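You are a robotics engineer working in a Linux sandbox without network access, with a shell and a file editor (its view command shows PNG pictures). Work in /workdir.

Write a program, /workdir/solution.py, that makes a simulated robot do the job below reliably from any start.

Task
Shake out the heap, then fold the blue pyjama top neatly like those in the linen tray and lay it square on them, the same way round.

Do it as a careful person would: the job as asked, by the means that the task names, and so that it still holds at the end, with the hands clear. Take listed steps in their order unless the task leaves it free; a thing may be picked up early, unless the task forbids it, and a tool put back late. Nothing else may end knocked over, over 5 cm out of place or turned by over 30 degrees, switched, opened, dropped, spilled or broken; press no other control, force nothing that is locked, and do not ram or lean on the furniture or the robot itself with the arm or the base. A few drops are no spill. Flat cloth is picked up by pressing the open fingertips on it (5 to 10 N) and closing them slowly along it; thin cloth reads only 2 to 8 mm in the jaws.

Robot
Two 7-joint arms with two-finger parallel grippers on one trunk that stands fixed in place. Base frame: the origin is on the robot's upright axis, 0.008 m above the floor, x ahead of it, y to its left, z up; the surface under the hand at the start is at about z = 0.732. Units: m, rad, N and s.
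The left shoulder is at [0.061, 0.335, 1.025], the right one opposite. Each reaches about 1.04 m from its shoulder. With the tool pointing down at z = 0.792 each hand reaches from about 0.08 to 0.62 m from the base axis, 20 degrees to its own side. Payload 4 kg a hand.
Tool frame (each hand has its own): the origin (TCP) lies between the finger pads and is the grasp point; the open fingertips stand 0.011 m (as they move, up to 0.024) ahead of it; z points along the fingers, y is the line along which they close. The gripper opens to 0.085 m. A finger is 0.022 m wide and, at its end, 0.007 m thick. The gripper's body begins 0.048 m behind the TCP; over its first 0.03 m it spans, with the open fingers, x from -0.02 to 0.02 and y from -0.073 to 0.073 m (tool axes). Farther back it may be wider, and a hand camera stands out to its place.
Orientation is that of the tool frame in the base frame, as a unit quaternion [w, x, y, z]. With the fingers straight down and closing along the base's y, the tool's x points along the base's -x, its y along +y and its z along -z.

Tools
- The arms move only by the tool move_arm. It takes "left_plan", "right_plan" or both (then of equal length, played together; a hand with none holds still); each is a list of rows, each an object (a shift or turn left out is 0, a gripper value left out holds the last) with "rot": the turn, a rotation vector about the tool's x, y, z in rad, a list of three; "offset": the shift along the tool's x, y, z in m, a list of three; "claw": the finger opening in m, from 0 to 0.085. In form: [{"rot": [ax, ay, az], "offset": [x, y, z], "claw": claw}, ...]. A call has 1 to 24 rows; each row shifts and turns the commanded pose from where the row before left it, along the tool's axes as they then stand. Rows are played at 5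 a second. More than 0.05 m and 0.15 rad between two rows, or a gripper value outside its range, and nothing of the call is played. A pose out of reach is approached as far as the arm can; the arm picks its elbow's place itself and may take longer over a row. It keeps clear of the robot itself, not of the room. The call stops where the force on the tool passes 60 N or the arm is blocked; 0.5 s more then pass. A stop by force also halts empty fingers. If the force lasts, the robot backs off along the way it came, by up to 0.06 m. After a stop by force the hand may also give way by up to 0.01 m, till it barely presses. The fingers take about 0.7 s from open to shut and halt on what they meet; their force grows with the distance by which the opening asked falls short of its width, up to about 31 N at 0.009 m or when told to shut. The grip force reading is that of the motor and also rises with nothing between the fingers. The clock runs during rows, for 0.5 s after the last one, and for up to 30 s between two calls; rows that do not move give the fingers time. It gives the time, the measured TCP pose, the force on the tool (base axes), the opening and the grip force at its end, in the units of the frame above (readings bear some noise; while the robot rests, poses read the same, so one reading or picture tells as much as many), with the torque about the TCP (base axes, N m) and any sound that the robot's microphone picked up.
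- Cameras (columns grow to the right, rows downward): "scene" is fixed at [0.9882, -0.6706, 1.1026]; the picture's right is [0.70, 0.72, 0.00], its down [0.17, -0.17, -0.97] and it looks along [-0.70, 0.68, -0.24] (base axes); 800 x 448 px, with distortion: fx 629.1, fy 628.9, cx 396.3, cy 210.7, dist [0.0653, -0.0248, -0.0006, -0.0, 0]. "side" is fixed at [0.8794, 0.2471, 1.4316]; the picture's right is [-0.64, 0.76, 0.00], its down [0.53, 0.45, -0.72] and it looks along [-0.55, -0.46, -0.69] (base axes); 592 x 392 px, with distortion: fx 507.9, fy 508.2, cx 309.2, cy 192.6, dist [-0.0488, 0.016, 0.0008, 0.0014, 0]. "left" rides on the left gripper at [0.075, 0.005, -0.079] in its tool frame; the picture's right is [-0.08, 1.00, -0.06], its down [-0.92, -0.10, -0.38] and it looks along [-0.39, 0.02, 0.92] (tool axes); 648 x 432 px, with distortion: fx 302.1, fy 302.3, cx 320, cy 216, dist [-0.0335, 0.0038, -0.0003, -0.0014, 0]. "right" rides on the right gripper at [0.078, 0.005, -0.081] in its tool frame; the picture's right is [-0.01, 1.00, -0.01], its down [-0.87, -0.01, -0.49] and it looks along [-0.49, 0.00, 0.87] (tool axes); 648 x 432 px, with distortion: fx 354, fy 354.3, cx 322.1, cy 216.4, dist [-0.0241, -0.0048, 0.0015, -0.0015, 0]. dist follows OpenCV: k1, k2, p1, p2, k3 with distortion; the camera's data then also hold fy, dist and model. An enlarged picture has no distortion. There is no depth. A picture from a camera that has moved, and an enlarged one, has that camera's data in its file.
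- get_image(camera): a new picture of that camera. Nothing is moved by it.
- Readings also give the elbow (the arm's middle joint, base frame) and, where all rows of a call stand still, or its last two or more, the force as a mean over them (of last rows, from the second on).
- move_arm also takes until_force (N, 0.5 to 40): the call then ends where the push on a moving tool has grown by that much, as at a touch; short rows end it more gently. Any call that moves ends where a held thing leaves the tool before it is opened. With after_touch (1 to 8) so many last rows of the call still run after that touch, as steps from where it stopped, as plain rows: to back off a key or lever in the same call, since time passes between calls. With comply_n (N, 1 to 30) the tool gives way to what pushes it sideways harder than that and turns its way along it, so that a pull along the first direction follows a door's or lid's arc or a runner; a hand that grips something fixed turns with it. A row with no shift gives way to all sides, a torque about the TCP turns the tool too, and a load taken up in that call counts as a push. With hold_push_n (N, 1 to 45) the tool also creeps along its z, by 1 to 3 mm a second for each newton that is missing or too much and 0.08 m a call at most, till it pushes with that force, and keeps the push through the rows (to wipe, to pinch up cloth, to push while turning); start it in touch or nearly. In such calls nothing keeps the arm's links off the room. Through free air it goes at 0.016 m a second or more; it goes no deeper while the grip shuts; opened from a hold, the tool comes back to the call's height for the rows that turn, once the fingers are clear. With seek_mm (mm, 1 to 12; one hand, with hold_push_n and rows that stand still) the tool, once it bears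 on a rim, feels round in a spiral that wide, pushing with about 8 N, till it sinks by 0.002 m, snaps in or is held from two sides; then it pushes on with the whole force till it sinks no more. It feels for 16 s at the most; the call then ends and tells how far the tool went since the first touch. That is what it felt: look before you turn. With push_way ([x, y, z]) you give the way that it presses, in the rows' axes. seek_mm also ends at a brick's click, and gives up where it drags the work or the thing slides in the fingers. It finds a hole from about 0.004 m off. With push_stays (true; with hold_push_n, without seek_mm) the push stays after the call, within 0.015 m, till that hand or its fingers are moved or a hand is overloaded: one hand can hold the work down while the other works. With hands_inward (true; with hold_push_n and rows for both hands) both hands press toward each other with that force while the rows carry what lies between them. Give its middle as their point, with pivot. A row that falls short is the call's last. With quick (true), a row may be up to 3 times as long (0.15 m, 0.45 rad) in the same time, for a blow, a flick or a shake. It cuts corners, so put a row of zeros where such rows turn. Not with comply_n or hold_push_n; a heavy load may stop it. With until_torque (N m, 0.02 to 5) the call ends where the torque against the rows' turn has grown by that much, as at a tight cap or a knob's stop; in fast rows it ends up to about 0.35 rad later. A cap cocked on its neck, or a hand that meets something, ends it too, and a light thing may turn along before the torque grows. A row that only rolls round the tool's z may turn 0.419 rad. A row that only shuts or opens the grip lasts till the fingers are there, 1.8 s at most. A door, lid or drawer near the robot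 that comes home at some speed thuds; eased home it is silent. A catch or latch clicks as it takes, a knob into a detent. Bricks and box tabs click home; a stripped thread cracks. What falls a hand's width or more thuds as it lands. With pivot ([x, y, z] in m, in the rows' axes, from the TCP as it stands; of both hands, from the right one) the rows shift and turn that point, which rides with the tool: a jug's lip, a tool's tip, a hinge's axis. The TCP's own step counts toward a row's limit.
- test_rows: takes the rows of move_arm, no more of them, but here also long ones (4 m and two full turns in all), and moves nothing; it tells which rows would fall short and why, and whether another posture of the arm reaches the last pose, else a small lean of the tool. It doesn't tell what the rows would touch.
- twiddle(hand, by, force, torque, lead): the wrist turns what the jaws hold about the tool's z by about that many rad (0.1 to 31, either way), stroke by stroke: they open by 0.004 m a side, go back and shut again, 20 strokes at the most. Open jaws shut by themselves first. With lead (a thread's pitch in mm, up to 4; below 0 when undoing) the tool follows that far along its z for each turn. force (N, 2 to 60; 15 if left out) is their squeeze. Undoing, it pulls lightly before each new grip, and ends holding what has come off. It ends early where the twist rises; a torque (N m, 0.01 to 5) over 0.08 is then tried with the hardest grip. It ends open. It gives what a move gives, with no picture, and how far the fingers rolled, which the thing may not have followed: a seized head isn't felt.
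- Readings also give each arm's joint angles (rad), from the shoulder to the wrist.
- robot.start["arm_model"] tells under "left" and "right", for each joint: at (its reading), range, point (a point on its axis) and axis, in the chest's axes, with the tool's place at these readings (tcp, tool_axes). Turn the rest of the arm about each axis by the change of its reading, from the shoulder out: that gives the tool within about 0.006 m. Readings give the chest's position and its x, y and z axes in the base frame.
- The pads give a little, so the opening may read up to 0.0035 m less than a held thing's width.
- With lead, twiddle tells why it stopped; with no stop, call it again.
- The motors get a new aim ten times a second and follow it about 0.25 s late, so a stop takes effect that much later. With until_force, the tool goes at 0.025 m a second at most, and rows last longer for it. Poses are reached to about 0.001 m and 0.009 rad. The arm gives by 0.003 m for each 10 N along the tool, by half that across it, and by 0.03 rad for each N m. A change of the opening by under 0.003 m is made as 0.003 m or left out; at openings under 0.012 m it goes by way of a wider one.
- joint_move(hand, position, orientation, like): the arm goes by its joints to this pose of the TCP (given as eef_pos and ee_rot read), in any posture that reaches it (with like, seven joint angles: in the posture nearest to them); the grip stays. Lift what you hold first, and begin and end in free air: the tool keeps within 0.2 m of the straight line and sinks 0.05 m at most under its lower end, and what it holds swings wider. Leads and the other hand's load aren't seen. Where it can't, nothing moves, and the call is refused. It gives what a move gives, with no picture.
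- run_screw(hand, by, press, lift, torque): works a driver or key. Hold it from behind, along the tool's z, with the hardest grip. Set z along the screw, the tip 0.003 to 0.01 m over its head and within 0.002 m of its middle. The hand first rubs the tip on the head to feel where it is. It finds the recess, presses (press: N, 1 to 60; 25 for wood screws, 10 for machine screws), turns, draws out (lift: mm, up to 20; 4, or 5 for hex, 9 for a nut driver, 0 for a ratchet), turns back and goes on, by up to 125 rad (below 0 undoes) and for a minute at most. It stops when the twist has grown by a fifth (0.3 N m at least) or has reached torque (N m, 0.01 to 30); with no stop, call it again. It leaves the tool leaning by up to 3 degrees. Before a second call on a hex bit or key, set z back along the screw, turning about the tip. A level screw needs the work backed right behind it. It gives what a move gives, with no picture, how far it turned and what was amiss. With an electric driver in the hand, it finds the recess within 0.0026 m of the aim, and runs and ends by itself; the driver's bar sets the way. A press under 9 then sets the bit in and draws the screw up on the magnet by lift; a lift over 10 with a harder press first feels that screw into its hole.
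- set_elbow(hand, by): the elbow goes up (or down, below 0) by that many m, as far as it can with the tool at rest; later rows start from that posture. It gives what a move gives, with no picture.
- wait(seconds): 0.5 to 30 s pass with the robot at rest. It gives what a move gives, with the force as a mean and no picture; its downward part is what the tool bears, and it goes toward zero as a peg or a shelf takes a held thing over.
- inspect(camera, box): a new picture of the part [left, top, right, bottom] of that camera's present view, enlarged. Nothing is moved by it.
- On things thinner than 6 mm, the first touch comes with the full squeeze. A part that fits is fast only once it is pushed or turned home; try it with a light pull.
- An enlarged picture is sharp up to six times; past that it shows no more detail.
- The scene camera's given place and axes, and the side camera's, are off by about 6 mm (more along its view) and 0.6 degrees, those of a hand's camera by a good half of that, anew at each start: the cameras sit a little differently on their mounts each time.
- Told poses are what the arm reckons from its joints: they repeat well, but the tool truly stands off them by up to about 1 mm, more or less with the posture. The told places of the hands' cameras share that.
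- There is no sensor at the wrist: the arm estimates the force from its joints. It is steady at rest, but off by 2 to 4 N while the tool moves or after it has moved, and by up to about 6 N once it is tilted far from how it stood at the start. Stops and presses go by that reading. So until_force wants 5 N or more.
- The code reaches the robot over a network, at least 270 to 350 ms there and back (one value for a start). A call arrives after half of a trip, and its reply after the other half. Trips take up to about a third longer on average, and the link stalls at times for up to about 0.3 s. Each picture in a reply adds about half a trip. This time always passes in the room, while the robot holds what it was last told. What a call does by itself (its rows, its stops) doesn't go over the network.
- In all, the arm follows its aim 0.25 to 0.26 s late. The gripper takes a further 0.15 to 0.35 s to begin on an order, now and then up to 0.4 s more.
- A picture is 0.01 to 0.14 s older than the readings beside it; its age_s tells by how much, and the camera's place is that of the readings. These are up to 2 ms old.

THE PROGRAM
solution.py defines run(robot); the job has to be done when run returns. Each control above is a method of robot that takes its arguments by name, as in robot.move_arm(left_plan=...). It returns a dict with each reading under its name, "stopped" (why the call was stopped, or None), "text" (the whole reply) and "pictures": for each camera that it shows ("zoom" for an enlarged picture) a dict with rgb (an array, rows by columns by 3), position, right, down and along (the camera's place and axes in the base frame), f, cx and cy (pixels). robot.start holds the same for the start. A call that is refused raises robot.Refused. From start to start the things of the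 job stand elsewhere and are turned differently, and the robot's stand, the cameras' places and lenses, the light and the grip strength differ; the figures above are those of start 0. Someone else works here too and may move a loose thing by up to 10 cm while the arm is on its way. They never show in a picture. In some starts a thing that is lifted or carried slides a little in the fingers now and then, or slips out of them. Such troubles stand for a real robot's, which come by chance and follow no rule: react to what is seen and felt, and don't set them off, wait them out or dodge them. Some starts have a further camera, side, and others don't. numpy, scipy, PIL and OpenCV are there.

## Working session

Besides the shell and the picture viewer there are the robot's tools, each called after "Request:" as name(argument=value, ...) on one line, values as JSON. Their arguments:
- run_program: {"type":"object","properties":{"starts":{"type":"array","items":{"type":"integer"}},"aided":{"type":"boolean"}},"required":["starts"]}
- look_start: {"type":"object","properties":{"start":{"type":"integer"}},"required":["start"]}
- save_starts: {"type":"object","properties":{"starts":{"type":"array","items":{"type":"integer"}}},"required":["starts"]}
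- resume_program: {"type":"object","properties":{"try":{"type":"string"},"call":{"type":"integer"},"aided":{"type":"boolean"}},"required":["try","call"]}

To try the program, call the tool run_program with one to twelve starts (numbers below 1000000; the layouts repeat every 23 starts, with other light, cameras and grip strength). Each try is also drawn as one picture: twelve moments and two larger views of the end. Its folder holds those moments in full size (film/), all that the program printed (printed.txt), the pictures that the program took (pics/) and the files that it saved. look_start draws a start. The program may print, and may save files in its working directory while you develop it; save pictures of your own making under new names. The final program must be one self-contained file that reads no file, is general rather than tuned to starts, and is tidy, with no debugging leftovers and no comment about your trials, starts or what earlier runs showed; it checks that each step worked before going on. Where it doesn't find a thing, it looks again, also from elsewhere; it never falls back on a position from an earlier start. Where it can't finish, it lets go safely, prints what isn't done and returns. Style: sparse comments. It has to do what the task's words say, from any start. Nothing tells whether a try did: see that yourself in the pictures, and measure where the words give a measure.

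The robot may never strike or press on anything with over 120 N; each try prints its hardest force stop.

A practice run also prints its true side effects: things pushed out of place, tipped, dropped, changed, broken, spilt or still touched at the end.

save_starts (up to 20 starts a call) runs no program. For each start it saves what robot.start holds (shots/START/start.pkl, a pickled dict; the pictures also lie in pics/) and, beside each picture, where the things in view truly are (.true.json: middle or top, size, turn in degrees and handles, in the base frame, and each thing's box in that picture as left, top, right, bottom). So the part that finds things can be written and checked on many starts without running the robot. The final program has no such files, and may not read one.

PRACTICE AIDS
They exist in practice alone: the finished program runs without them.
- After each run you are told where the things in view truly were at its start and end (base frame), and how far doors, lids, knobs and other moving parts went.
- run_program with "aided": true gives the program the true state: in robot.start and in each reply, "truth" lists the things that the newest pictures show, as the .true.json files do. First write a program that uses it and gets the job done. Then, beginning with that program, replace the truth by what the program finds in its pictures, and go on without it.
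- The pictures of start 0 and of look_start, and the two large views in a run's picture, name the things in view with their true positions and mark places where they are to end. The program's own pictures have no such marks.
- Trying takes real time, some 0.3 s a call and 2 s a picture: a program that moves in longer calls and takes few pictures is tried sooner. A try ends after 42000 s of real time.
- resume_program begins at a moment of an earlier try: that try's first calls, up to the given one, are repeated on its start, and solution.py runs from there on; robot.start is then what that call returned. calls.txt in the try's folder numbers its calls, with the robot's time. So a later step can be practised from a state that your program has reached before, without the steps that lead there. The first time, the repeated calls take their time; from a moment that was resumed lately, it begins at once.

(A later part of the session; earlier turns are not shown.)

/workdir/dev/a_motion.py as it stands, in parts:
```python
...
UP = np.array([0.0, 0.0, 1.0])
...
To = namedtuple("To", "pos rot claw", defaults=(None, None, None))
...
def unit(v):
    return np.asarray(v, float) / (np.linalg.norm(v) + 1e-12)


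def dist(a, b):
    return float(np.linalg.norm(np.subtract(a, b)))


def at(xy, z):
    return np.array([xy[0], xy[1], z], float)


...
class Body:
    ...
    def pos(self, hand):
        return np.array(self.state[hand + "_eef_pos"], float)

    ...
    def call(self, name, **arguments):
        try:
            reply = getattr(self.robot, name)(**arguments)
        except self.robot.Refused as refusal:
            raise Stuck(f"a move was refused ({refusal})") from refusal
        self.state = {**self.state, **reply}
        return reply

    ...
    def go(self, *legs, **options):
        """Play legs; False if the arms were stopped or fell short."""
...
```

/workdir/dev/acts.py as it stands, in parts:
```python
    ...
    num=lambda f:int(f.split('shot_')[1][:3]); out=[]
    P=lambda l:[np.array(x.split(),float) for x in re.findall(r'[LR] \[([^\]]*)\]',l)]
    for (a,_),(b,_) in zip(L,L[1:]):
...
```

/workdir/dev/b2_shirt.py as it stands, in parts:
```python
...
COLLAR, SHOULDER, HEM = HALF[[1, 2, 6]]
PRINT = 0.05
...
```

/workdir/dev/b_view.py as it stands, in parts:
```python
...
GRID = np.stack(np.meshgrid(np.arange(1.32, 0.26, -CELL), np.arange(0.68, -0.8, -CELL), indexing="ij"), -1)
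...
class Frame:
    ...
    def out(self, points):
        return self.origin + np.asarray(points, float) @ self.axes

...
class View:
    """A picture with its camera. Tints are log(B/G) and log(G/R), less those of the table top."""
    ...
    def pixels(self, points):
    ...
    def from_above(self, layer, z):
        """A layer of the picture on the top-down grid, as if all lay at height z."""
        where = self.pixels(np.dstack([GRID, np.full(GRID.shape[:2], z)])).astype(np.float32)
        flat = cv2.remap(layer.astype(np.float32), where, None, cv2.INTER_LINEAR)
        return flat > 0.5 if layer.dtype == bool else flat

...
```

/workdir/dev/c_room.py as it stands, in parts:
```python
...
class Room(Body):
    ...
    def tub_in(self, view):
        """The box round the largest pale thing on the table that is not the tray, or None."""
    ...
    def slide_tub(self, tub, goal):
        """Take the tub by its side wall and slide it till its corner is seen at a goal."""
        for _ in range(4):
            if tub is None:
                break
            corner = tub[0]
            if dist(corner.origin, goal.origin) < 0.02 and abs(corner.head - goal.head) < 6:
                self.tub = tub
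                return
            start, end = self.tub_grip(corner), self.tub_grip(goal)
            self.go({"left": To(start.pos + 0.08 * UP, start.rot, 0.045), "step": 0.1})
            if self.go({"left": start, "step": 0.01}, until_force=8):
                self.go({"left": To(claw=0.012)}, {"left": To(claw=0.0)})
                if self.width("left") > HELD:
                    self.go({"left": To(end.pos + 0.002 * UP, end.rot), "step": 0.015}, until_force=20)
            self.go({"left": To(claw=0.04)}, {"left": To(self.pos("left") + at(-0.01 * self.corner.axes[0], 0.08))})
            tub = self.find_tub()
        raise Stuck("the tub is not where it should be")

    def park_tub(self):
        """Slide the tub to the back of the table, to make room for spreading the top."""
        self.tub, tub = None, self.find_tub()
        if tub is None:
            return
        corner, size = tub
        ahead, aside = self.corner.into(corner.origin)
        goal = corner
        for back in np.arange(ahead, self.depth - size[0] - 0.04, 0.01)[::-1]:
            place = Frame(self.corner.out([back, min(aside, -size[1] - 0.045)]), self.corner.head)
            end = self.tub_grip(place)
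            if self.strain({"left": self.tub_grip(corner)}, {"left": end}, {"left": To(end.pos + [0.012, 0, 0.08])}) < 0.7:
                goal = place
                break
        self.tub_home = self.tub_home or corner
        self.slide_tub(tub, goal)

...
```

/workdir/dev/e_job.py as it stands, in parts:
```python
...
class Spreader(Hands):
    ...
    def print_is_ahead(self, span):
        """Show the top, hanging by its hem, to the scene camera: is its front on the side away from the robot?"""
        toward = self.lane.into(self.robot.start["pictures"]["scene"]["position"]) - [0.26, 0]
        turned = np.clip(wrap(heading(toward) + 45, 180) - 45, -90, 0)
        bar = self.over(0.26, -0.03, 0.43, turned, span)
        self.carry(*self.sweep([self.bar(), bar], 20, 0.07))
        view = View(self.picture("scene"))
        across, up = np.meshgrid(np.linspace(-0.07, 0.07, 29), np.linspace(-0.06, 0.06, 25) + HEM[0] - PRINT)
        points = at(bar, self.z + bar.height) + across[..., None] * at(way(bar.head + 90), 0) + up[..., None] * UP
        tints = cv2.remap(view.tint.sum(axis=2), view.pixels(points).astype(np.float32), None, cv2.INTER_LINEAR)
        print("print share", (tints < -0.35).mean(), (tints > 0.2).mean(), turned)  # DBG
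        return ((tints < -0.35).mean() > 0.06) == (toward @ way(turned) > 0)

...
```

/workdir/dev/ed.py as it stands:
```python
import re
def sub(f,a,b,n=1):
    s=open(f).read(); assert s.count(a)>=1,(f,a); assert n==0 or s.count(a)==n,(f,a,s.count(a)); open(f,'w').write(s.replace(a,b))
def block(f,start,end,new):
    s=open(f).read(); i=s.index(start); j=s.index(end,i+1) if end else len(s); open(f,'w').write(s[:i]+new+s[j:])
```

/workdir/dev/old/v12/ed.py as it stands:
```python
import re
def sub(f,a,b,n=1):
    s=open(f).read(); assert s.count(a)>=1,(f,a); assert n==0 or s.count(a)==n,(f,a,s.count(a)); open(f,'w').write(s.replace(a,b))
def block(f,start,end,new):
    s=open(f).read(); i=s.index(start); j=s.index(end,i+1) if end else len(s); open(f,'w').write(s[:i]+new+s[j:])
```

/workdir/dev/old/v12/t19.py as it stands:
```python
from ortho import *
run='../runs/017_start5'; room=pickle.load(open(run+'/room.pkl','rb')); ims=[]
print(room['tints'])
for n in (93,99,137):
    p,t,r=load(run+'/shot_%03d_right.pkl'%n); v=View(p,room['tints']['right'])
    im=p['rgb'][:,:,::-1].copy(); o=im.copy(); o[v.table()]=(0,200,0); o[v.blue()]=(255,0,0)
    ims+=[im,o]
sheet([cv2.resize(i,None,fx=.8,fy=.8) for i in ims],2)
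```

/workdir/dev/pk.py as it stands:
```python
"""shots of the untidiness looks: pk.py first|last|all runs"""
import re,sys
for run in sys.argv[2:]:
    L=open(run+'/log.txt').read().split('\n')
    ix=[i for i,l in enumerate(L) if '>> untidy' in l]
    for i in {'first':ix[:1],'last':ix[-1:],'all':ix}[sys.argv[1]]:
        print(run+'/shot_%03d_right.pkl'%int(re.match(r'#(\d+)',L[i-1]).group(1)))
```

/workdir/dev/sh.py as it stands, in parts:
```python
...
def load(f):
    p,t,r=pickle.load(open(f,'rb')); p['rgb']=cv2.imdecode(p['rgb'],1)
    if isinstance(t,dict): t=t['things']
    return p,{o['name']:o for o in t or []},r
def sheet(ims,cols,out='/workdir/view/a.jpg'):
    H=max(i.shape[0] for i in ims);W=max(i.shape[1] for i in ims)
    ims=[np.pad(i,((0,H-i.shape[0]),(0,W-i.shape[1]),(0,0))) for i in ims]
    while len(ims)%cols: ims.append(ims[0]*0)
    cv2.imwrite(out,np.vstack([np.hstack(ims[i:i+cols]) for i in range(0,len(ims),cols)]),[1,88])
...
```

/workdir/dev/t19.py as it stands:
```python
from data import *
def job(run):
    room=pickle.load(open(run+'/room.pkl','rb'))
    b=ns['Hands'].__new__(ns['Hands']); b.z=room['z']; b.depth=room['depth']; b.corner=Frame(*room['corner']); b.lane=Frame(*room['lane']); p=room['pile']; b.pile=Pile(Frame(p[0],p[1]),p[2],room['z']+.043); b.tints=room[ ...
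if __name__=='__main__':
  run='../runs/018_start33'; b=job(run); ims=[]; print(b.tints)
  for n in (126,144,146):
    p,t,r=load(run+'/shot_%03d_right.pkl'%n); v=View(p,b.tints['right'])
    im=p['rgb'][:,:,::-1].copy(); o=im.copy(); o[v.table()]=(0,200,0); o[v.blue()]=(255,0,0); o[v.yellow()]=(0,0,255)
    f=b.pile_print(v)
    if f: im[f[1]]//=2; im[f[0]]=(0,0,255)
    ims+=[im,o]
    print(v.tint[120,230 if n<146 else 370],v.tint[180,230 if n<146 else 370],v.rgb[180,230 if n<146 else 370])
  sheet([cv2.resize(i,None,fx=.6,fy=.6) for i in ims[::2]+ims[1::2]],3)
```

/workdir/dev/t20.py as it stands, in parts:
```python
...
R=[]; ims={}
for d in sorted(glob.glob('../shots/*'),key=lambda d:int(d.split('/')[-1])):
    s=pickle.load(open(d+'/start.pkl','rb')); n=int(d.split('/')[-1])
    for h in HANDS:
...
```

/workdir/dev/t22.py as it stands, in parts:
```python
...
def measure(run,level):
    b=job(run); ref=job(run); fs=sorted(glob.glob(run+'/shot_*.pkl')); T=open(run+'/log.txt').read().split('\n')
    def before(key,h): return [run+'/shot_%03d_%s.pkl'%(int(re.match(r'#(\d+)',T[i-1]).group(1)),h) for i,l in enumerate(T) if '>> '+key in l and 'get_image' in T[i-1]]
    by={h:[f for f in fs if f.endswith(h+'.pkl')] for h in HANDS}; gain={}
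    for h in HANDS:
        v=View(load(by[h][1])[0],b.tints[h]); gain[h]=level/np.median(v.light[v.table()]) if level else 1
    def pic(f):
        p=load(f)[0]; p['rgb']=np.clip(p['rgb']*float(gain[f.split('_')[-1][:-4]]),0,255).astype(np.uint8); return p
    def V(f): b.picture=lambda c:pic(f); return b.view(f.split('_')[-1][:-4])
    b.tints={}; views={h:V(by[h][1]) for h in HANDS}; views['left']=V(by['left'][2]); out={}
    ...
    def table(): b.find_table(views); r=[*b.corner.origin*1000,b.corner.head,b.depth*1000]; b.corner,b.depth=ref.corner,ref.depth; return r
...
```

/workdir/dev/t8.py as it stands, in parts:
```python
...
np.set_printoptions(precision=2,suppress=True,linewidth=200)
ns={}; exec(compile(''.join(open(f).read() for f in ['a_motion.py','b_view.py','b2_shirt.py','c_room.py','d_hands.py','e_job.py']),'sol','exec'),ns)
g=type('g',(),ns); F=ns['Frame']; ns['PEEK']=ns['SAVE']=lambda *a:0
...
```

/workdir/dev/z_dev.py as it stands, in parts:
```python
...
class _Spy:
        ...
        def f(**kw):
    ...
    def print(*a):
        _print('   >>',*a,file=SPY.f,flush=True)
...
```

```bash
cd /workdir/dev; for r in ../runs/023_start*; do echo "${r: -6} $(grep -E '>> (tub|Not|BARR)' $r/log.txt | cut -c10-60 | tr -d '\n' | sed 's/0\././g')"; done; python3 t22.py Tpt 0 ../runs/023_start* | tr -s ' ' | tr -d '.'; cat > t23.py <<'E'
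from t19 import *
ims=[]
for a in sys.argv[1:]:
    run,k=a.split(':'); run='../runs/'+run; b=job(run); T=open(run+'/log.txt').read().split('\n')
    n=[int(re.match(r'#(\d+)',T[i-1]).group(1)) for i,l in enumerate(T) if '>> tub' in l][int(k)]
    p=load(run+'/shot_%03d_left.pkl'%n)[0]; v=View(p,b.tints['left']); im=p['rgb'][:,:,::-1].copy(); o=im.copy()
    o[v.tint[...,1]<-.05]=(0,160,255); o[v.light>251]=(0,0,255); o[v.table()]=(0,200,0); f=b.tub_in(v)
    if f:
        q=f[0].out(f[1]/2*[[1,1],[1,-1],[-1,-1],[-1,1]]); cv2.polylines(im,[v.pixels(np.c_[q,[b.z+.09]*4]).astype(np.int32)],True,(0,0,255),1)
    cv2.putText(im,a,(3,20),0,.7,(0,0,255),2); ims.append(cv2.resize(np.vstack([im,o]),None,fx=.5,fy=.5,interpolation=cv2.INTER_AREA))
sheet(ims,min(len(ims),5))
E
python3 t23.py 023_start63:{0,1,-1} 023_start93:0 023_start77777:0
```

```text
art122  [.806 .4  ] 7.75 [.254 .293] [.985 .41 ] 5.25 [.212 .294] [.985 .41 ] 5.25 [.212 .295] [.807 .399] 6.25 [.255 .288]
art124  [.814 .223] 1.5 [.252 .321] [1.041 .183] -6.5 [.241 .32 ] [1.041 .183] -6.5 [.242 .321] [.812 .223] 1.5 [.251 .319]
tart63  [.813 .221] -4.25 [.251 .32 ] [1.034 .206] -4.25 [.237 .321] [1.034 .206] -4.25 [.237 .321] [1.034 .207] -4.25 [.237 .321] [1.034 .207] -4.25 [.237 .32 ] [1.035 .206] -4.25 [.237 .32 ] [.816 .222] -5.25 [.251 .32 ] done: the tub is not where it should be
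tart73  [.805 .303] 4.5 [.254 .322] [1.034 .283] -1.0 [.216 .325] [1.034 .283] -1.0 [.217 .325] [.805 .3  ] 4.0 [.254 .324]
t77777  [.846 .257] -18.0 [.257 .328] [1.047 .25 ] -3.5 [.245 .324] [1.047 .25 ] -3.5 [.246 .324] [.843 .264] -18.0 [.257 .328]
tart84  [.803 .3  ] 23.0 [.253 .323] [1.001 .277] 3.0 [.214 .323] [1.001 .277] 3.0 [.215 .322] [.806 .299] 21.5 [.252 .323]
tart85  [.791 .315] .0 [.254 .286] [1.027 .314] .0 [.21  .288] [1.028 .314] .0 [.208 .288] [.787 .317] -1.0 [.257 .287]
tart87  [.817 .228] 12.0 [.256 .326] [1.015 .191] -2.5 [.222 .326] [1.016 .191] -2.5 [.221 .326] [.817 .225] 11.0 [.256 .326]
tart93  [.767 .25 ] -16.0 [.251 .32 ] [1.015 .25 ] -1.5 [.219 .317] [1.015 .249] -1.0 [.219 .318] [.767 .252] -16.5 [.252 .32 ]
tart96  [.81  .309] 4.25 [.254 .321] [1.027 .298] -.75 [.213 .32 ] [1.027 .298] -.75 [.213 .32 ] [.806 .309] 3.25 [.254 .317]
tart122 table[351 536 6 804] pile0[ 640 -320 13 212 177 795] pile2[ 638 -268 13 212 176 796] tray0[ 642 -325 11 305 265] tray1[ 640 -273 11 305 266] tray2[ 640 -273 11 305 266] tray3[ 643 -328 11 305 265]
tart124 table[474 458 -7 806] pile0[ 586 -488 22 214 177 778] pile2[ 583 -431 22 214 176 778] tray0[ 589 -493 20 300 260] tray1[ 585 -436 20 300 260] tray2[ 585 -436 20 300 260] tray3[ 589 -493 20 300 260]
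start63 table[440 462 -4 809] pile0[ 650 -477 -6 215 177 777] pile2[ 647 -417 -5 215 178 777] tray0[ 651 -482 -7 303 262] tray1[ 648 -421 -7 303 262] tray2[ 648 -421 -7 303 262] tray3[ 652 -476 -7 303 262]
start73 table[421 509 -2 809] pile0[ 606 -406 3 212 176 777] pile2[ 606 -352 3 212 176 777] tray0[ 608 -410 1 299 259] tray1[ 607 -357 0 298 258] tray2[ 607 -357 0 298 258] tray3[ 607 -418 -0 299 259]
rt77777 table[460 492 -4 805] pile0[ 625 -376 -26 212 176 775] pile2[ 628 -324 -26 212 176 775] tray0[ 623 -382 -27 305 266] tray1[ 626 -330 -27 305 264] tray2[ 626 -331 -27 306 264] tray3[ 626 -330 -27 305 265]
start84 table[375 492 3 803] pile0[ 637 -359 -0 210 174 787] pile2[ 636 -299 -0 212 176 785] tray0[ 640 -364 -2 303 262] tray1[ 638 -304 -2 303 263] tray2[ 638 -304 -2 303 263] tray3[ 640 -362 -3 303 262]
start85 table[402 500 0 814] pile0[ 653 -345 -2 211 176 780] pile2[ 654 -289 -2 211 176 779] tray0[ 653 -351 -4 305 264] tray1[ 653 -295 -4 304 264] tray2[ 653 -295 -4 304 264] tray3[ 654 -351 -4 304 264]
start87 table[411 453 -2 809] pile0[ 633 -448 -22 213 177 791] pile2[ 634 -397 -22 214 177 791] tray0[ 633 -454 -24 307 266] tray1[ 634 -403 -24 306 266] tray2[ 634 -403 -24 307 266] tray3[ 631 -456 -24 307 266]
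start93 table[408 461 -1 801] pile0[ 600 -383 -22 212 176 780] pile2[ 602 -318 -22 212 176 782] tray0[ 598 -388 -24 300 260] tray1[ 600 -323 -24 300 261] tray2[ 601 -322 -24 300 261] tray3[ 598 -379 -24 301 260]
start96 table[410 509 -1 809] pile0[ 601 -398 3 213 176 784] pile2[ 601 -341 2 213 176 784] tray0[ 603 -402 1 308 268] tray1[ 603 -345 0 308 267] tray2[ 603 -345 0 309 268] tray3[ 603 -396 1 308 268]
```

View /workdir/view/a.jpg

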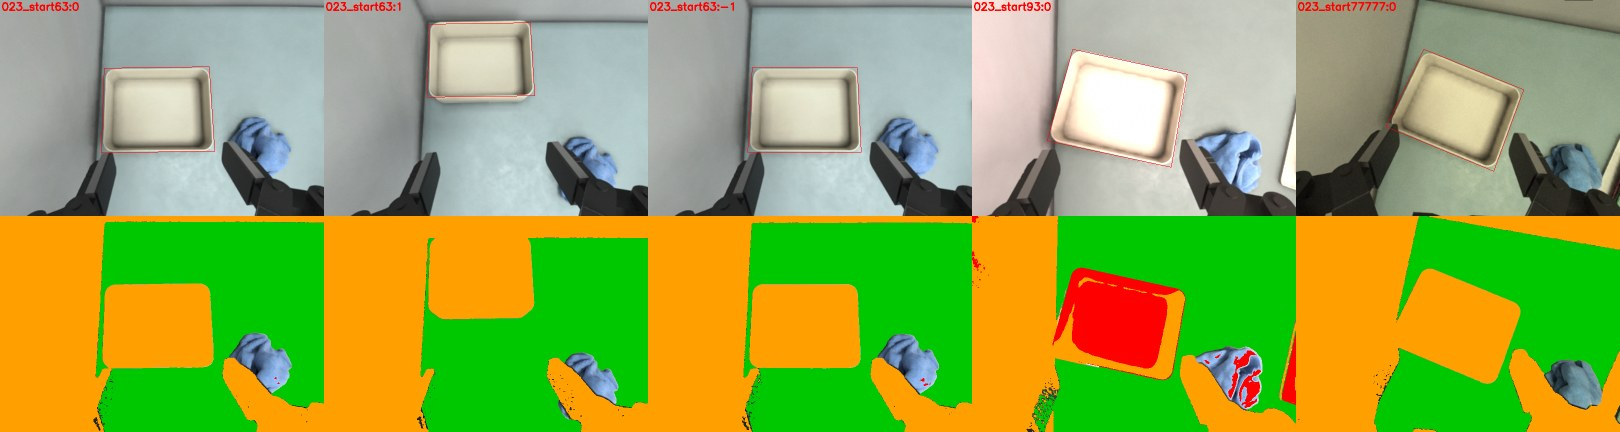

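```bash
cd /workdir/runs; f(){ sed -e 's/ ey[-0-9.]* q\[[^]]*\]//g' -e 's/\[[0-9]*s\] //' -e 's/_plan//g' -e 's/ | R.*//' | grep -v get_image| cut -c1-170; }; sed -n '/>> tub/,$p' 023_start63/log.txt | head -30 | f; echo; sed -n '/>> tub/,$p' 023_start93/log.txt | head -8 | f; cd ../dev; python3 - <<'E'
from t19 import *
for r in ('63','93','77777'):
    run='../runs/023_start'+r; last={}
    for f in sorted(glob.glob(run+'/shot*')):
        t=load(f)[1]
        for k in('wash tub','blue pyjama top'):
            if k in t and dist(t[k]['centre'],last.get(k,[0,0,0]))>.004: last[k]=t[k]['centre']; print(r,f[-13:],k,t[k]['centre'],t[k].get('yaw'))
E
```

```text
   >> tub [0.813 0.221] -4.25 [0.251 0.32 ]
#20 t=46.8 move_arm left=4 quick=True | L [0.738 0.07  0.893] F[-1.3  1.5 -0.6] w45.2
#21 t=50.9 move_arm left=8 until_force=8 | L [0.739 0.07  0.812] F[-1.7  1.8  0.4] w45.2
#22 t=53.4 move_arm left=2 | L [0.739 0.07  0.813] F[-0.5  1.4  1.5] w3.9
#23 t=63.5 move_arm left=16 until_force=20 | L [0.967 0.054 0.815] F[-0.9  1.3 -2.8] w3.9
#24 t=65.7 move_arm left=3 | L [0.957 0.055 0.89 ] F[ 0.   1.3 -1.5] w40.0
#25 t=68.9 move_arm left=4 right=4 quick=True | L [0.603 0.243 1.173] F[-1.9  1.9 -0.1] w85.3
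#27 t=72.0 move_arm left=2 right=2 quick=True | L [0.781 0.218 1.172] F[-0.4  0.8 -0.8] w85.3
   >> tub [1.034 0.206] -4.25 [0.237 0.321]
#29 t=75.5 move_arm left=3 right=3 quick=True | L [0.475 0.191 1.301] F[-0.9  1.9 -0.3] w85.3
#30 t=78.7 joint_move hand=right
#33 t=83.2 move_arm left=4 right=4 quick=True | L [0.529 0.288 1.235] F[-1.7  0.4  0.6] w85.3
#34 t=86.1 joint_move hand=right
   >> tray [ 0.651 -0.482] -7.293854646211338 [0.303 0.262] [ 0.65  -0.427]
#36 t=89.8 move_arm right=6 quick=True
#37 t=92.8 move_arm right=6 until_force=8
#38 t=94.8 move_arm right=6
#39 t=96.5 move_arm right=4
#40 t=99.2 move_arm left=4 right=4 quick=True | L [0.531 0.288 1.235] F[-0.2 -0.2 -0.1] w85.3
   >> tray [ 0.648 -0.421] -7.293854646211338 [0.303 0.262] [ 0.65  -0.427]
#42 t=102.2 move_arm left=2 right=2 quick=True | L [0.531 0.287 1.234] F[-1.   0.2 -0.7] w85.3
#44 t=105.5 move_arm left=2 right=2 quick=True | L [0.531 0.287 1.234] F[-1.1  0.9 -0.8] w85.3

   >> tub [0.767 0.25 ] -16.0 [0.251 0.32 ]
#20 t=46.3 move_arm left=4 quick=True | L [0.665 0.119 0.9  ] F[ 0.6 -2.3  0.9] w45.1
#21 t=50.3 move_arm left=8 until_force=8 | L [0.664 0.117 0.821] F[ 1.5 -0.5  1.4] w45.1
#22 t=52.4 move_arm left=2 | L [0.664 0.117 0.821] F[ 1.3 -0.7  0.6] w3.9
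#23 t=65.3 move_arm left=21 until_force=20 | L [0.964 0.092 0.823] F[-1.8  0.3 -2.8] w3.9
#24 t=67.2 move_arm left=3 | L [0.953 0.092 0.902] F[ 1.3  0.7 -1.2] w40.0
#25 t=69.7 move_arm left=4 right=4 quick=True | L [0.586 0.258 1.175] F[-1.6 -1.7  0.5] w85.1
63 _001_left.pkl blue pyjama top [0.661, -0.082, 0.769] None
63 _019_left.pkl wash tub [0.812, 0.222, 0.78] -94.0
93 _001_left.pkl blue pyjama top [0.591, -0.058, 0.773] None
93 _017_left.pkl wash tub [0.769, 0.248, 0.788] -106.0
93 053_right.pkl blue pyjama top [0.583, -0.096, 0.768] None
93 _065_left.pkl wash tub [0.769, 0.252, 0.788] -107.0
77777 _001_left.pkl wash tub [0.844, 0.249, 0.777] -108.0
77777 _001_left.pkl blue pyjama top [0.663, -0.14, 0.762] None
77777 043_right.pkl blue pyjama top [0.665, -0.135, 0.762] None
77777 054_right.pkl blue pyjama top [0.666, -0.116, 0.756] None
77777 060_right.pkl blue pyjama top [0.658, -0.172, 0.755] None
77777 _073_left.pkl wash tub [0.841, 0.256, 0.777] -108.0
```

```bash
cd /workdir/runs; f(){ sed -e 's/\[[0-9]*s\] //' -e 's/_plan//g' -e 's/ | R.*//' | grep -v get_image| cut -c1-230; }; sed -n '/^#57/,$p' 023_start63/log.txt | f; for r in 023_start* 018_start*; do tac $r/log.txt | grep -m1 -E 'left_plan=[0-9]+ until_force=20' -A2 | tail -1 | f | cut -d'|' -f2; done
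```

```text
   >> tub [1.034 0.206] -4.25 [0.237 0.321]
#58 t=130.3 move_arm left=4 quick=True | L [0.962 0.055 0.874] F[-1.3  1.4 -2. ] w45.2 ey0.17 q[ 0.4  1.3  0.2  0.4  0.1  0.6 -0.4]
#59 t=133.7 move_arm left=7 until_force=8 | L [0.971 0.052 0.834] F[-1.4  1.4  0.7] w45.2 ey0.17 q[ 0.4  1.4  0.3  0.4  0.1  0.5 -0.5]
#60 t=135.4 move_arm left=3 | L [0.96  0.052 0.916] F[-1.7  1.1 -1.6] w40.3 ey0.17 q[ 0.4  1.2  0.2  0.5  0.1  0.6 -0.4]
#61 t=138.0 move_arm left=4 right=4 quick=True | L [0.603 0.245 1.168] F[-1.6  0.9 -0.4] w85.3 ey0.31 q[ 0.4  0.2  0.2  1.4  0.1  1.  -0.2]
#63 t=140.5 move_arm left=2 right=2 quick=True | L [0.783 0.218 1.169] F[-1.   2.  -0.3] w85.3 ey0.27 q[ 0.2  0.7  0.2  0.6 -0.   1.3 -0.1]
   >> tub [1.034 0.207] -4.25 [0.237 0.321]
#65 t=143.2 move_arm left=4 quick=True | L [0.964 0.056 0.874] F[-0.5  1.9 -1.1] w45.2 ey0.17 q[ 0.4  1.3  0.3  0.4  0.   0.6 -0.4]
#66 t=146.5 move_arm left=7 until_force=8 | L [0.971 0.052 0.835] F[-0.4  0.6  0.8] w45.2 ey0.16 q[ 0.4  1.4  0.3  0.5  0.1  0.4 -0.5]
#67 t=148.4 move_arm left=3 | L [0.96  0.052 0.915] F[-2.3  1.4 -2.8] w40.3 ey0.17 q[ 0.4  1.2  0.3  0.5  0.1  0.5 -0.4]
#68 t=151.5 move_arm left=4 right=4 quick=True | L [0.606 0.244 1.169] F[-0.8  1.4 -0.9] w85.3 ey0.31 q[ 0.4  0.2  0.2  1.4  0.1  1.  -0.2]
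#70 t=154.7 move_arm left=2 right=2 quick=True | L [0.781 0.219 1.173] F[-0.8  2.  -0.3] w85.3 ey0.26 q[ 0.3  0.7  0.2  0.6 -0.1  1.3 -0.1]
   >> tub [1.034 0.207] -4.25 [0.237 0.32 ]
#72 t=157.5 move_arm left=4 quick=True | L [0.963 0.055 0.874] F[-1.2  0.8 -1.6] w45.2 ey0.17 q[ 0.4  1.3  0.3  0.4 -0.   0.6 -0.4]
#73 t=160.9 move_arm left=7 until_force=8 | L [0.971 0.054 0.834] F[-2.   1.6  1. ] w45.2 ey0.16 q[ 0.4  1.4  0.4  0.4 -0.   0.5 -0.4]
#74 t=162.7 move_arm left=3 | L [0.959 0.053 0.917] F[-1.   2.  -1.6] w40.3 ey0.16 q[ 0.4  1.2  0.3  0.5 -0.   0.6 -0.4]
#75 t=165.2 move_arm left=4 right=4 quick=True | L [0.603 0.246 1.164] F[ 0.5  0.4 -1.6] w85.3 ey0.30 q[ 0.4  0.2  0.3  1.5  0.   1.  -0.2]
#77 t=168.1 move_arm left=2 right=2 quick=True | L [0.784 0.219 1.171] F[-1.1  1.6 -0.5] w85.3 ey0.26 q[ 0.3  0.7  0.3  0.6 -0.1  1.3 -0.1]
   >> tub [1.035 0.206] -4.25 [0.237 0.32 ]
#79 t=171.0 move_arm left=4 quick=True | L [0.965 0.055 0.882] F[-0.5  1.6 -3. ] w45.2 ey0.17 q[ 0.4  1.3  0.4  0.4 -0.1  0.6 -0.4]
#80 t=174.6 move_arm left=7 until_force=8 | L [0.968 0.053 0.825] F[-1.3  1.2  0.2] w45.2 ey0.16 q[ 0.4  1.4  0.4  0.4 -0.   0.5 -0.4]
#81 t=176.6 move_arm left=2 | L [0.968 0.053 0.825] F[-1.5  1.3 -0.1] w3.9 ey0.16 q[ 0.4  1.4  0.4  0.4 -0.   0.5 -0.4]
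#82 t=186.8 move_arm left=16 until_force=20 | L [0.742 0.07  0.825] F[2.1 1.2 9.9] w3.9 ey0.08 q[ 0.8  1.   0.5  1.7 -0.1 -0.2 -0.5]
#83 t=190.7 move_arm left=3 | L [0.732 0.071 0.894] F[-0.8  1.4  0.2] w40.0 ey0.10 q[ 0.8  0.8  0.6  1.7 -0.1 -0.1 -0.5]
#84 t=192.9 move_arm left=3 right=3 quick=True | L [0.603 0.245 1.171] F[-1.5  1.3 -0.4] w85.3 ey0.29 q[ 0.6  0.2  0.5  1.4 -0.   1.  -0.2]
#85 t=195.3 joint_move hand=left | L [0.604 0.244 1.17 ] F[-1.7  1.6 -1.4] w85.3 ey0.32 q[ 0.2  0.2  0.   1.4  0.1  1.  -0.3]
#87 t=197.5 move_arm left=1 right=1 quick=True | L [0.716 0.22  1.171] F[-1.   1.4 -0.5] w85.3 ey0.29 q[ 0.2  0.5  0.   1.   0.1  1.1 -0.2]
   >> tub [0.816 0.222] -5.25 [0.251 0.32 ]
   >> Not done: the tub is not where it should be
 L [0.957 0.262 0.839] F[ 1.  -1.2  0.1] w45.1 ey0.25 q[ 0.2  1.2  0.3  0.9  0.   0.2 -0.4]
 L [0.969 0.033 0.832] F[0.3 0.5 0.1] w44.7 ey0.17 q[ 0.4  1.4  0.2  0.4  0.2  0.5 -0.4]
 L [0.968 0.053 0.825] F[-1.3  1.2  0.2] w45.2 ey0.16 q[ 0.4  1.4  0.4  0.4 -0.   0.5 -0.4]
 L [0.986 0.124 0.826] F[0.8 1.3 1.3] w45.1 ey0.19 q[ 0.4  1.4  0.4  0.5 -0.1  0.5 -0.4]
 L [0.981 0.094 0.828] F[0.7 1.2 1.1] w45.1 ey0.19 q[ 0.4  1.4  0.2  0.5  0.1  0.4 -0.4]
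 L [0.966 0.117 0.832] F[0.1 4.1 0.9] w45.3 ey0.17 q[ 0.4  1.3  0.4  0.6 -0.   0.4 -0.5]
 L [0.989 0.172 0.832] F[-2.2  0.8  1.5] w45.1 ey0.21 q[ 0.3  1.3  0.4  0.6 -0.2  0.4 -0.2]
 L [0.963 0.033 0.84 ] F[0.4 0.8 2.2] w45.2 ey0.15 q[ 0.5  1.4  0.3  0.4  0.1  0.5 -0.6]
 L [0.966 0.094 0.827] F[ 0.6 -2.4  1.4] w45.1 ey0.16 q[ 0.4  1.3  0.5  0.6 -0.2  0.4 -0.4]
 L [0.984 0.14  0.83 ] F[-2.1 -2.2 -0.7] w45.2 ey0.20 q[ 0.3  1.3  0.3  0.5 -0.1  0.4 -0.3]
 L [0.968 0.084 0.831] F[-3.4  1.3  1.4] w45.2 ey0.19 q[ 0.4  1.3  0.2  0.6  0.2  0.4 -0.5]
 L [0.976 0.081 0.816] F[-0.1  1.2  0.7] w45.3 ey0.19 q[ 0.4  1.4  0.2  0.4  0.2  0.5 -0.5]
 L [0.987 0.136 0.807] F[1.1 1.5 0.8] w45.2 ey0.20 q[ 0.3  1.4  0.3  0.4  0.   0.5 -0.4]
 L [0.969 0.064 0.801] F[ 0.2  0.8 -1.2] w45.0 ey0.17 q[ 0.4  1.4  0.3  0.4  0.   0.5 -0.5]
 L [0.953 0.182 0.837] F[-0.5  1.  -0.2] w44.9 ey0.20 q[ 0.4  1.2  0.3  0.8  0.1  0.3 -0.5]
 L [0.962 0.049 0.82 ] F[-1.3 -0.6  0.2] w45.1 ey0.14 q[ 0.5  1.4  0.5  0.5 -0.2  0.5 -0.4]
 L [0.971 0.114 0.839] F[ 1.1 -1.   1.4] w44.9 ey0.18 q[ 0.4  1.3  0.4  0.6 -0.1  0.4 -0.3]
 L [0.962 0.11  0.833] F[ 0.2  0.5 -0.3] w45.2 ey0.17 q[ 0.4  1.3  0.3  0.6  0.2  0.4 -0.7]
 L [0.995 0.176 0.832] F[0.6 1.3 1.9] w45.1 ey0.22 q[ 0.3  1.4  0.3  0.5 -0.1  0.4 -0.3]
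 L [0.967 0.025 0.831] F[-1.   2.1 -0.3] w45.2 ey0.15 q[ 0.4  1.4  0.3  0.3  0.   0.6 -0.5]
 L [0.957 0.038 0.828] F[ 1.3 -1.2  0.8] w45.1 ey0.16 q[ 0.4  1.4  0.2  0.4  0.3  0.5 -0.6]
 L [0.976 0.123 0.823] F[ 0.8  0.5 -2.5] w45.1 ey0.18 q[ 0.4  1.3  0.4  0.6 -0.   0.4 -0.4]
```

```bash
cd /workdir/dev; python3 - <<'E'
from ed import *
sub('c_room.py','''seen at a goal."""
        for _ in range(4):''','''seen at a goal."""
        for _ in range(6):''')
sub('c_room.py','''            self.go({"left": To(start.pos + 0.08 * UP, start.rot, 0.045), "step": 0.1})
''','''            above = at(-0.02 * self.corner.axes[0], 0.08)
            self.go({"left": To(start.pos + above, start.rot, 0.045), "step": 0.1})
''')
sub('c_room.py','To(self.pos("left") + at(-0.01 * self.corner.axes[0], 0.08))','To(self.pos("left") + above)')
sub('c_room.py','end.pos + [0.012, 0, 0.08]','end.pos + [0.017, 0, 0.08]')
E
cat > t24.py <<'E'
from t19 import *
np.set_printoptions(precision=2,suppress=True,linewidth=200); ims=[]
for run in sorted(glob.glob('../runs/01[578]_start*')):
    if not os.path.exists(run+'/room.pkl'): continue
    b=job(run); T=open(run+'/log.txt').read().split('\n'); out=[]
    for i,l in enumerate(T):
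        if 'print share' in l:
            n=int(re.match(r'#(\d+)',T[i-1]).group(1)); j=i-2
            while T[j][0]!='#': j-=1
            L,R=[np.array(x.split(),float) for x in re.findall(r'[LR] \[([^\]]*)\]',T[j])]
            v=View(load(run+'/shot_%03d_scene.pkl'%n)[0])
            ac,up=np.meshgrid(np.linspace(-.07,.07,29),np.linspace(-.06,.06,25)+HEM[0]-PRINT-.022)
            px=v.pixels((L+R)/2+ac[...,None]*unit(L-R)+up[...,None]*UP).astype(np.float32)
            t=cv2.remap(v.tint.sum(2),px,None,cv2.INTER_LINEAR); out.append('%.2f/%.2f'%tuple(np.percentile(t,[6,85])))
    print(run[-11:].replace('start',''),*out,end=' | ')
print()
for d in sorted(glob.glob('../shots/*')):
    s=pickle.load(open(d+'/start.pkl','rb')); v=View(s['pictures']['scene']); a=(np.abs(GRID-[.75,-.22])<[.04,.03]).all(2)
    ims.append([int(d.split('/')[-1]),np.median(v.from_above(v.tint.sum(2),.738)[a]),np.median(v.from_above(v.light,.738)[a])])
print(np.percentile(ims,[0,3,50,97,100],axis=0)[:,1:].T)
E
python3 t24.py
```

```text
015_10 -0.62/0.51 | 015_11 -0.96/0.59 -0.95/0.60 -0.95/0.60 | 015_12 0.55/0.59 -1.24/0.57 -1.21/0.58 -1.23/0.58 -1.24/0.58 | 015_13 -1.16/0.52 -1.14/0.52 -1.17/0.52 | 015_14 0.45/0.48 | 015_15 0.53/0.55 | 015_16 0.55/0.58 -0.79/0.58 -0.77/0.58 | 015_17 -1.44/0.56 -1.44/0.56 -1.46/0.55 | 015_18 0.53/0.57 | 015_19 0.38/0.42 -1.24/0.41 | /015_8 0.52/0.56 -0.96/0.54 -0.94/0.57 -0.95/0.55 | /015_9 -1.29/0.54 -1.32/0.54 -1.32/0.54 | /017_0 -0.85/0.53 | /017_1 0.54/0.60 | 017_11 0.57/0.61 -0.96/0.60 -0.96/0.59 | 017_13 0.03/0.55 -1.15/0.52 | 017_14 -1.11/0.48 | /017_2 0.40/0.43 | /017_3 0.54/0.57 | /017_4 0.45/0.51 -1.45/0.51 | /017_5 -1.09/0.50 | /017_6 -1.22/0.58 | /017_7 -1.10/0.64 | /017_9 -1.33/0.54 | 018_25 -1.02/0.52 | 018_26 0.42/0.44 | 018_27 -1.01/0.57 -1.01/0.58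 -1.04/0.58 | 018_31 0.56/0.59 | 018_33 -1.23/0.40 -1.24/0.40 0.38/0.41 -1.23/0.40 | 018_34 0.52/0.55 | 018_35 0.52/0.62 0.53/0.61 | 018_38 0.41/0.47 -1.44/0.47 -1.39/0.46 | 018_39 0.55/0.59 | 018_40 -0.95/0.50 -0.94/0.50 | 018_41 -1.34/0.63 | 018_42 0.48/0.50 0.48/0.51 -0.98/0.50 | 
[[ -0.19  -0.08   0.     0.08   0.16]
 [  0.     0.     0.   198.63 237.  ]]
```

```bash
cd /workdir/dev; sed -i 's/tints < -0.35/tints < -0.15/g' e_job.py; python3 meas.py $(python3 pk.py all ../runs/017_start*) | awk '{print $1, $(NF-1)}' | tr '\n' ';'; cat crop.py; python3 - <<'E'
import subprocess,glob,re
fs=subprocess.check_output('python3 pk.py last ../runs/018_start{25,26,27,31,34,35,38,39,40,41} ../runs/017_start{7,13}',shell=True,text=True,executable='bash').split()
out=[]
for f in fs:
    n=int(f[-13:-10]); out+=glob.glob(f[:-13]+'%03d_*'%(n+2))
subprocess.call(['python3','crop.py','4','400']+out)
E
```

```text
0_135 32;0_145 30;1_154 36;1_164 36;13_180 40;13_190 39;14_137 38;14_147 37;2_187 41;2_197 39;3_123 39;3_133 39;5_121 33;5_131 33;5_245 37;5_255 37;6_132 49;6_142 49;7_134 36;7_144 36;9_166 37;9_176 37;import sys
sys.path.insert(0,'/workdir/dev')
from ortho import *
def crop(f,size=400,half=0.2):
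    p,t,r=load(f); V=View(p); o=t.get('blue pyjama top')
    if not o: return np.zeros((size,size,3),np.uint8)
    c=np.array(o['centre']); px=V.pixels(c); s=size/2/(half*p['f']/((c-V.origin)@V.axes[2]))
    im=cv2.warpAffine(p['rgb'][:,:,::-1].copy(),np.array([[s,0,size/2-s*px[0]],[0,s,size/2-s*px[1]]]),(size,size),flags=cv2.INTER_CUBIC)
    cv2.putText(im,f.split('runs/')[-1].replace('shot_','').replace('start','')[:-4],(3,14),0,.5,(0,0,255),1)
    return im
if __name__=='__main__': sheet([crop(f,int(sys.argv[2])) for f in sys.argv[3:]],int(sys.argv[1]))
```

View /workdir/view/a.jpg

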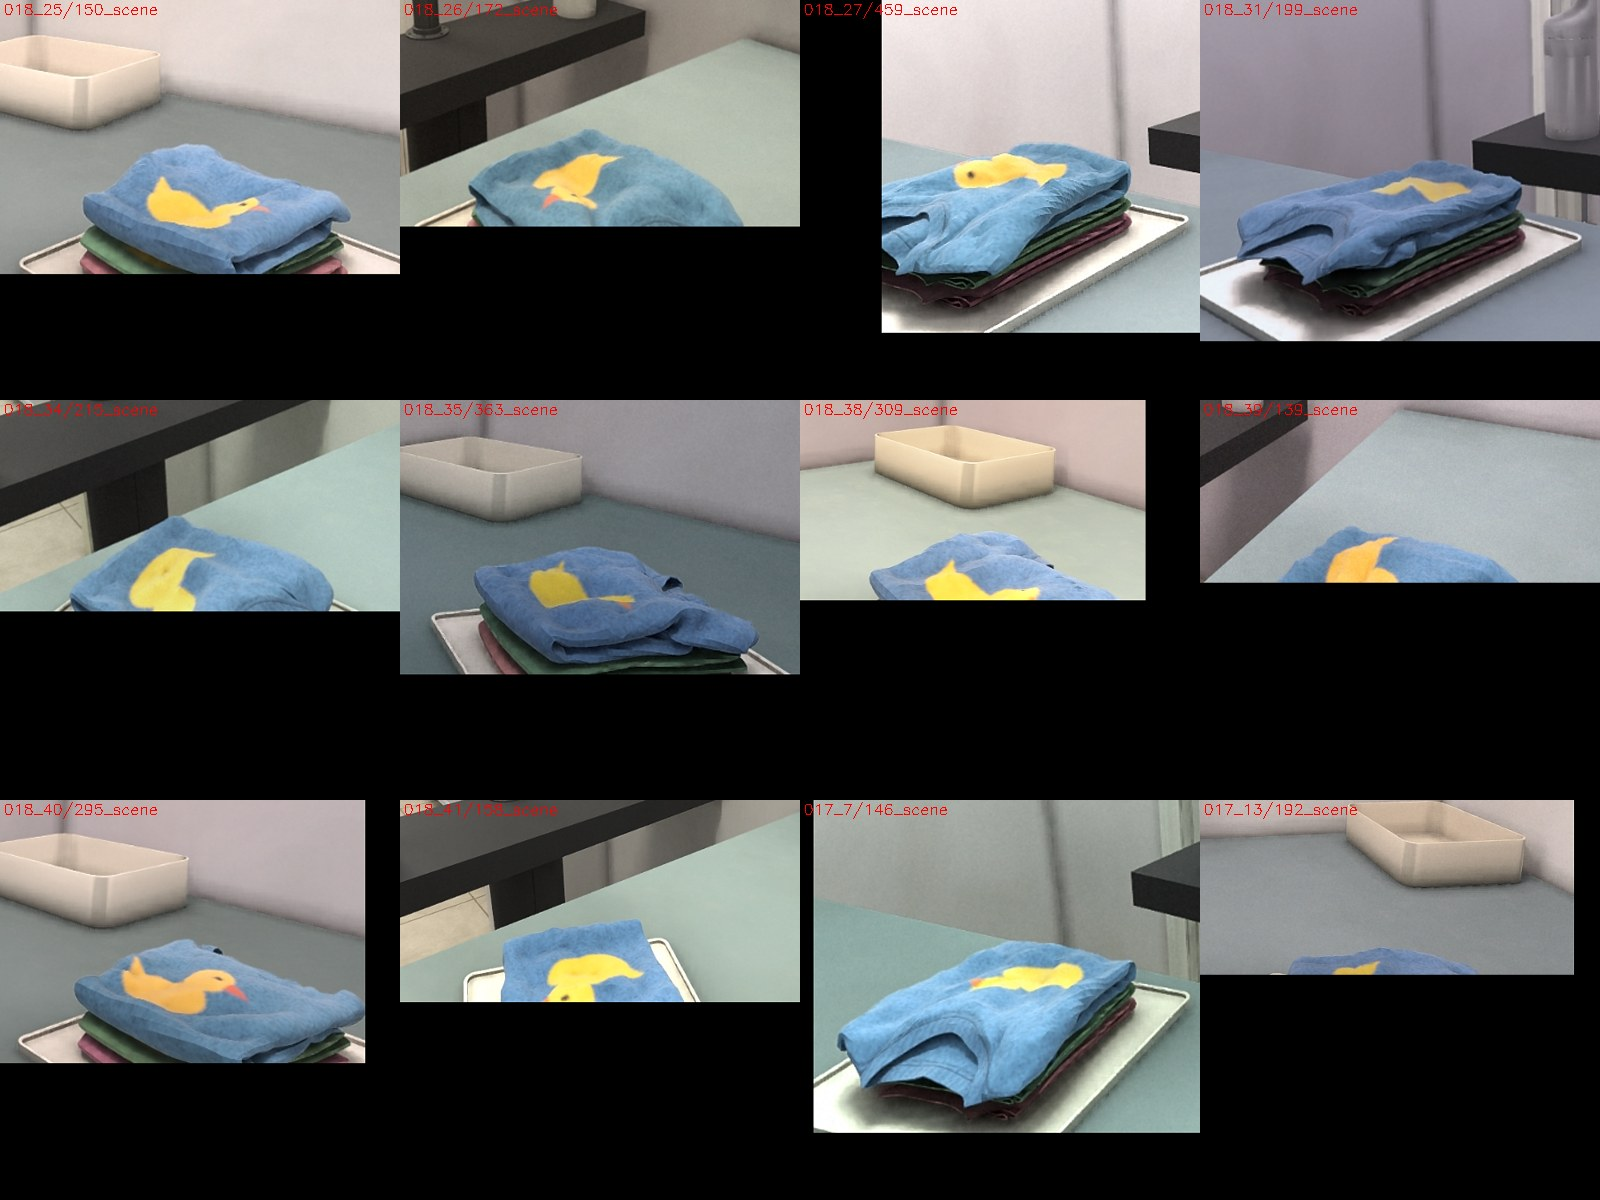

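```bash
cd /workdir/dev; sed -i 's/half=0.2)/half=0.16)/' crop.py; python3 crop.py 4 380 ../runs/018_start25/shot_149* ../runs/018_start26/shot_171* ../runs/018_start38/shot_308* ../runs/018_start39/shot_138* ../runs/018_start27/shot_15[23]* ../runs/017_start6/shot_13[34]*
```

```text
(no output)
```

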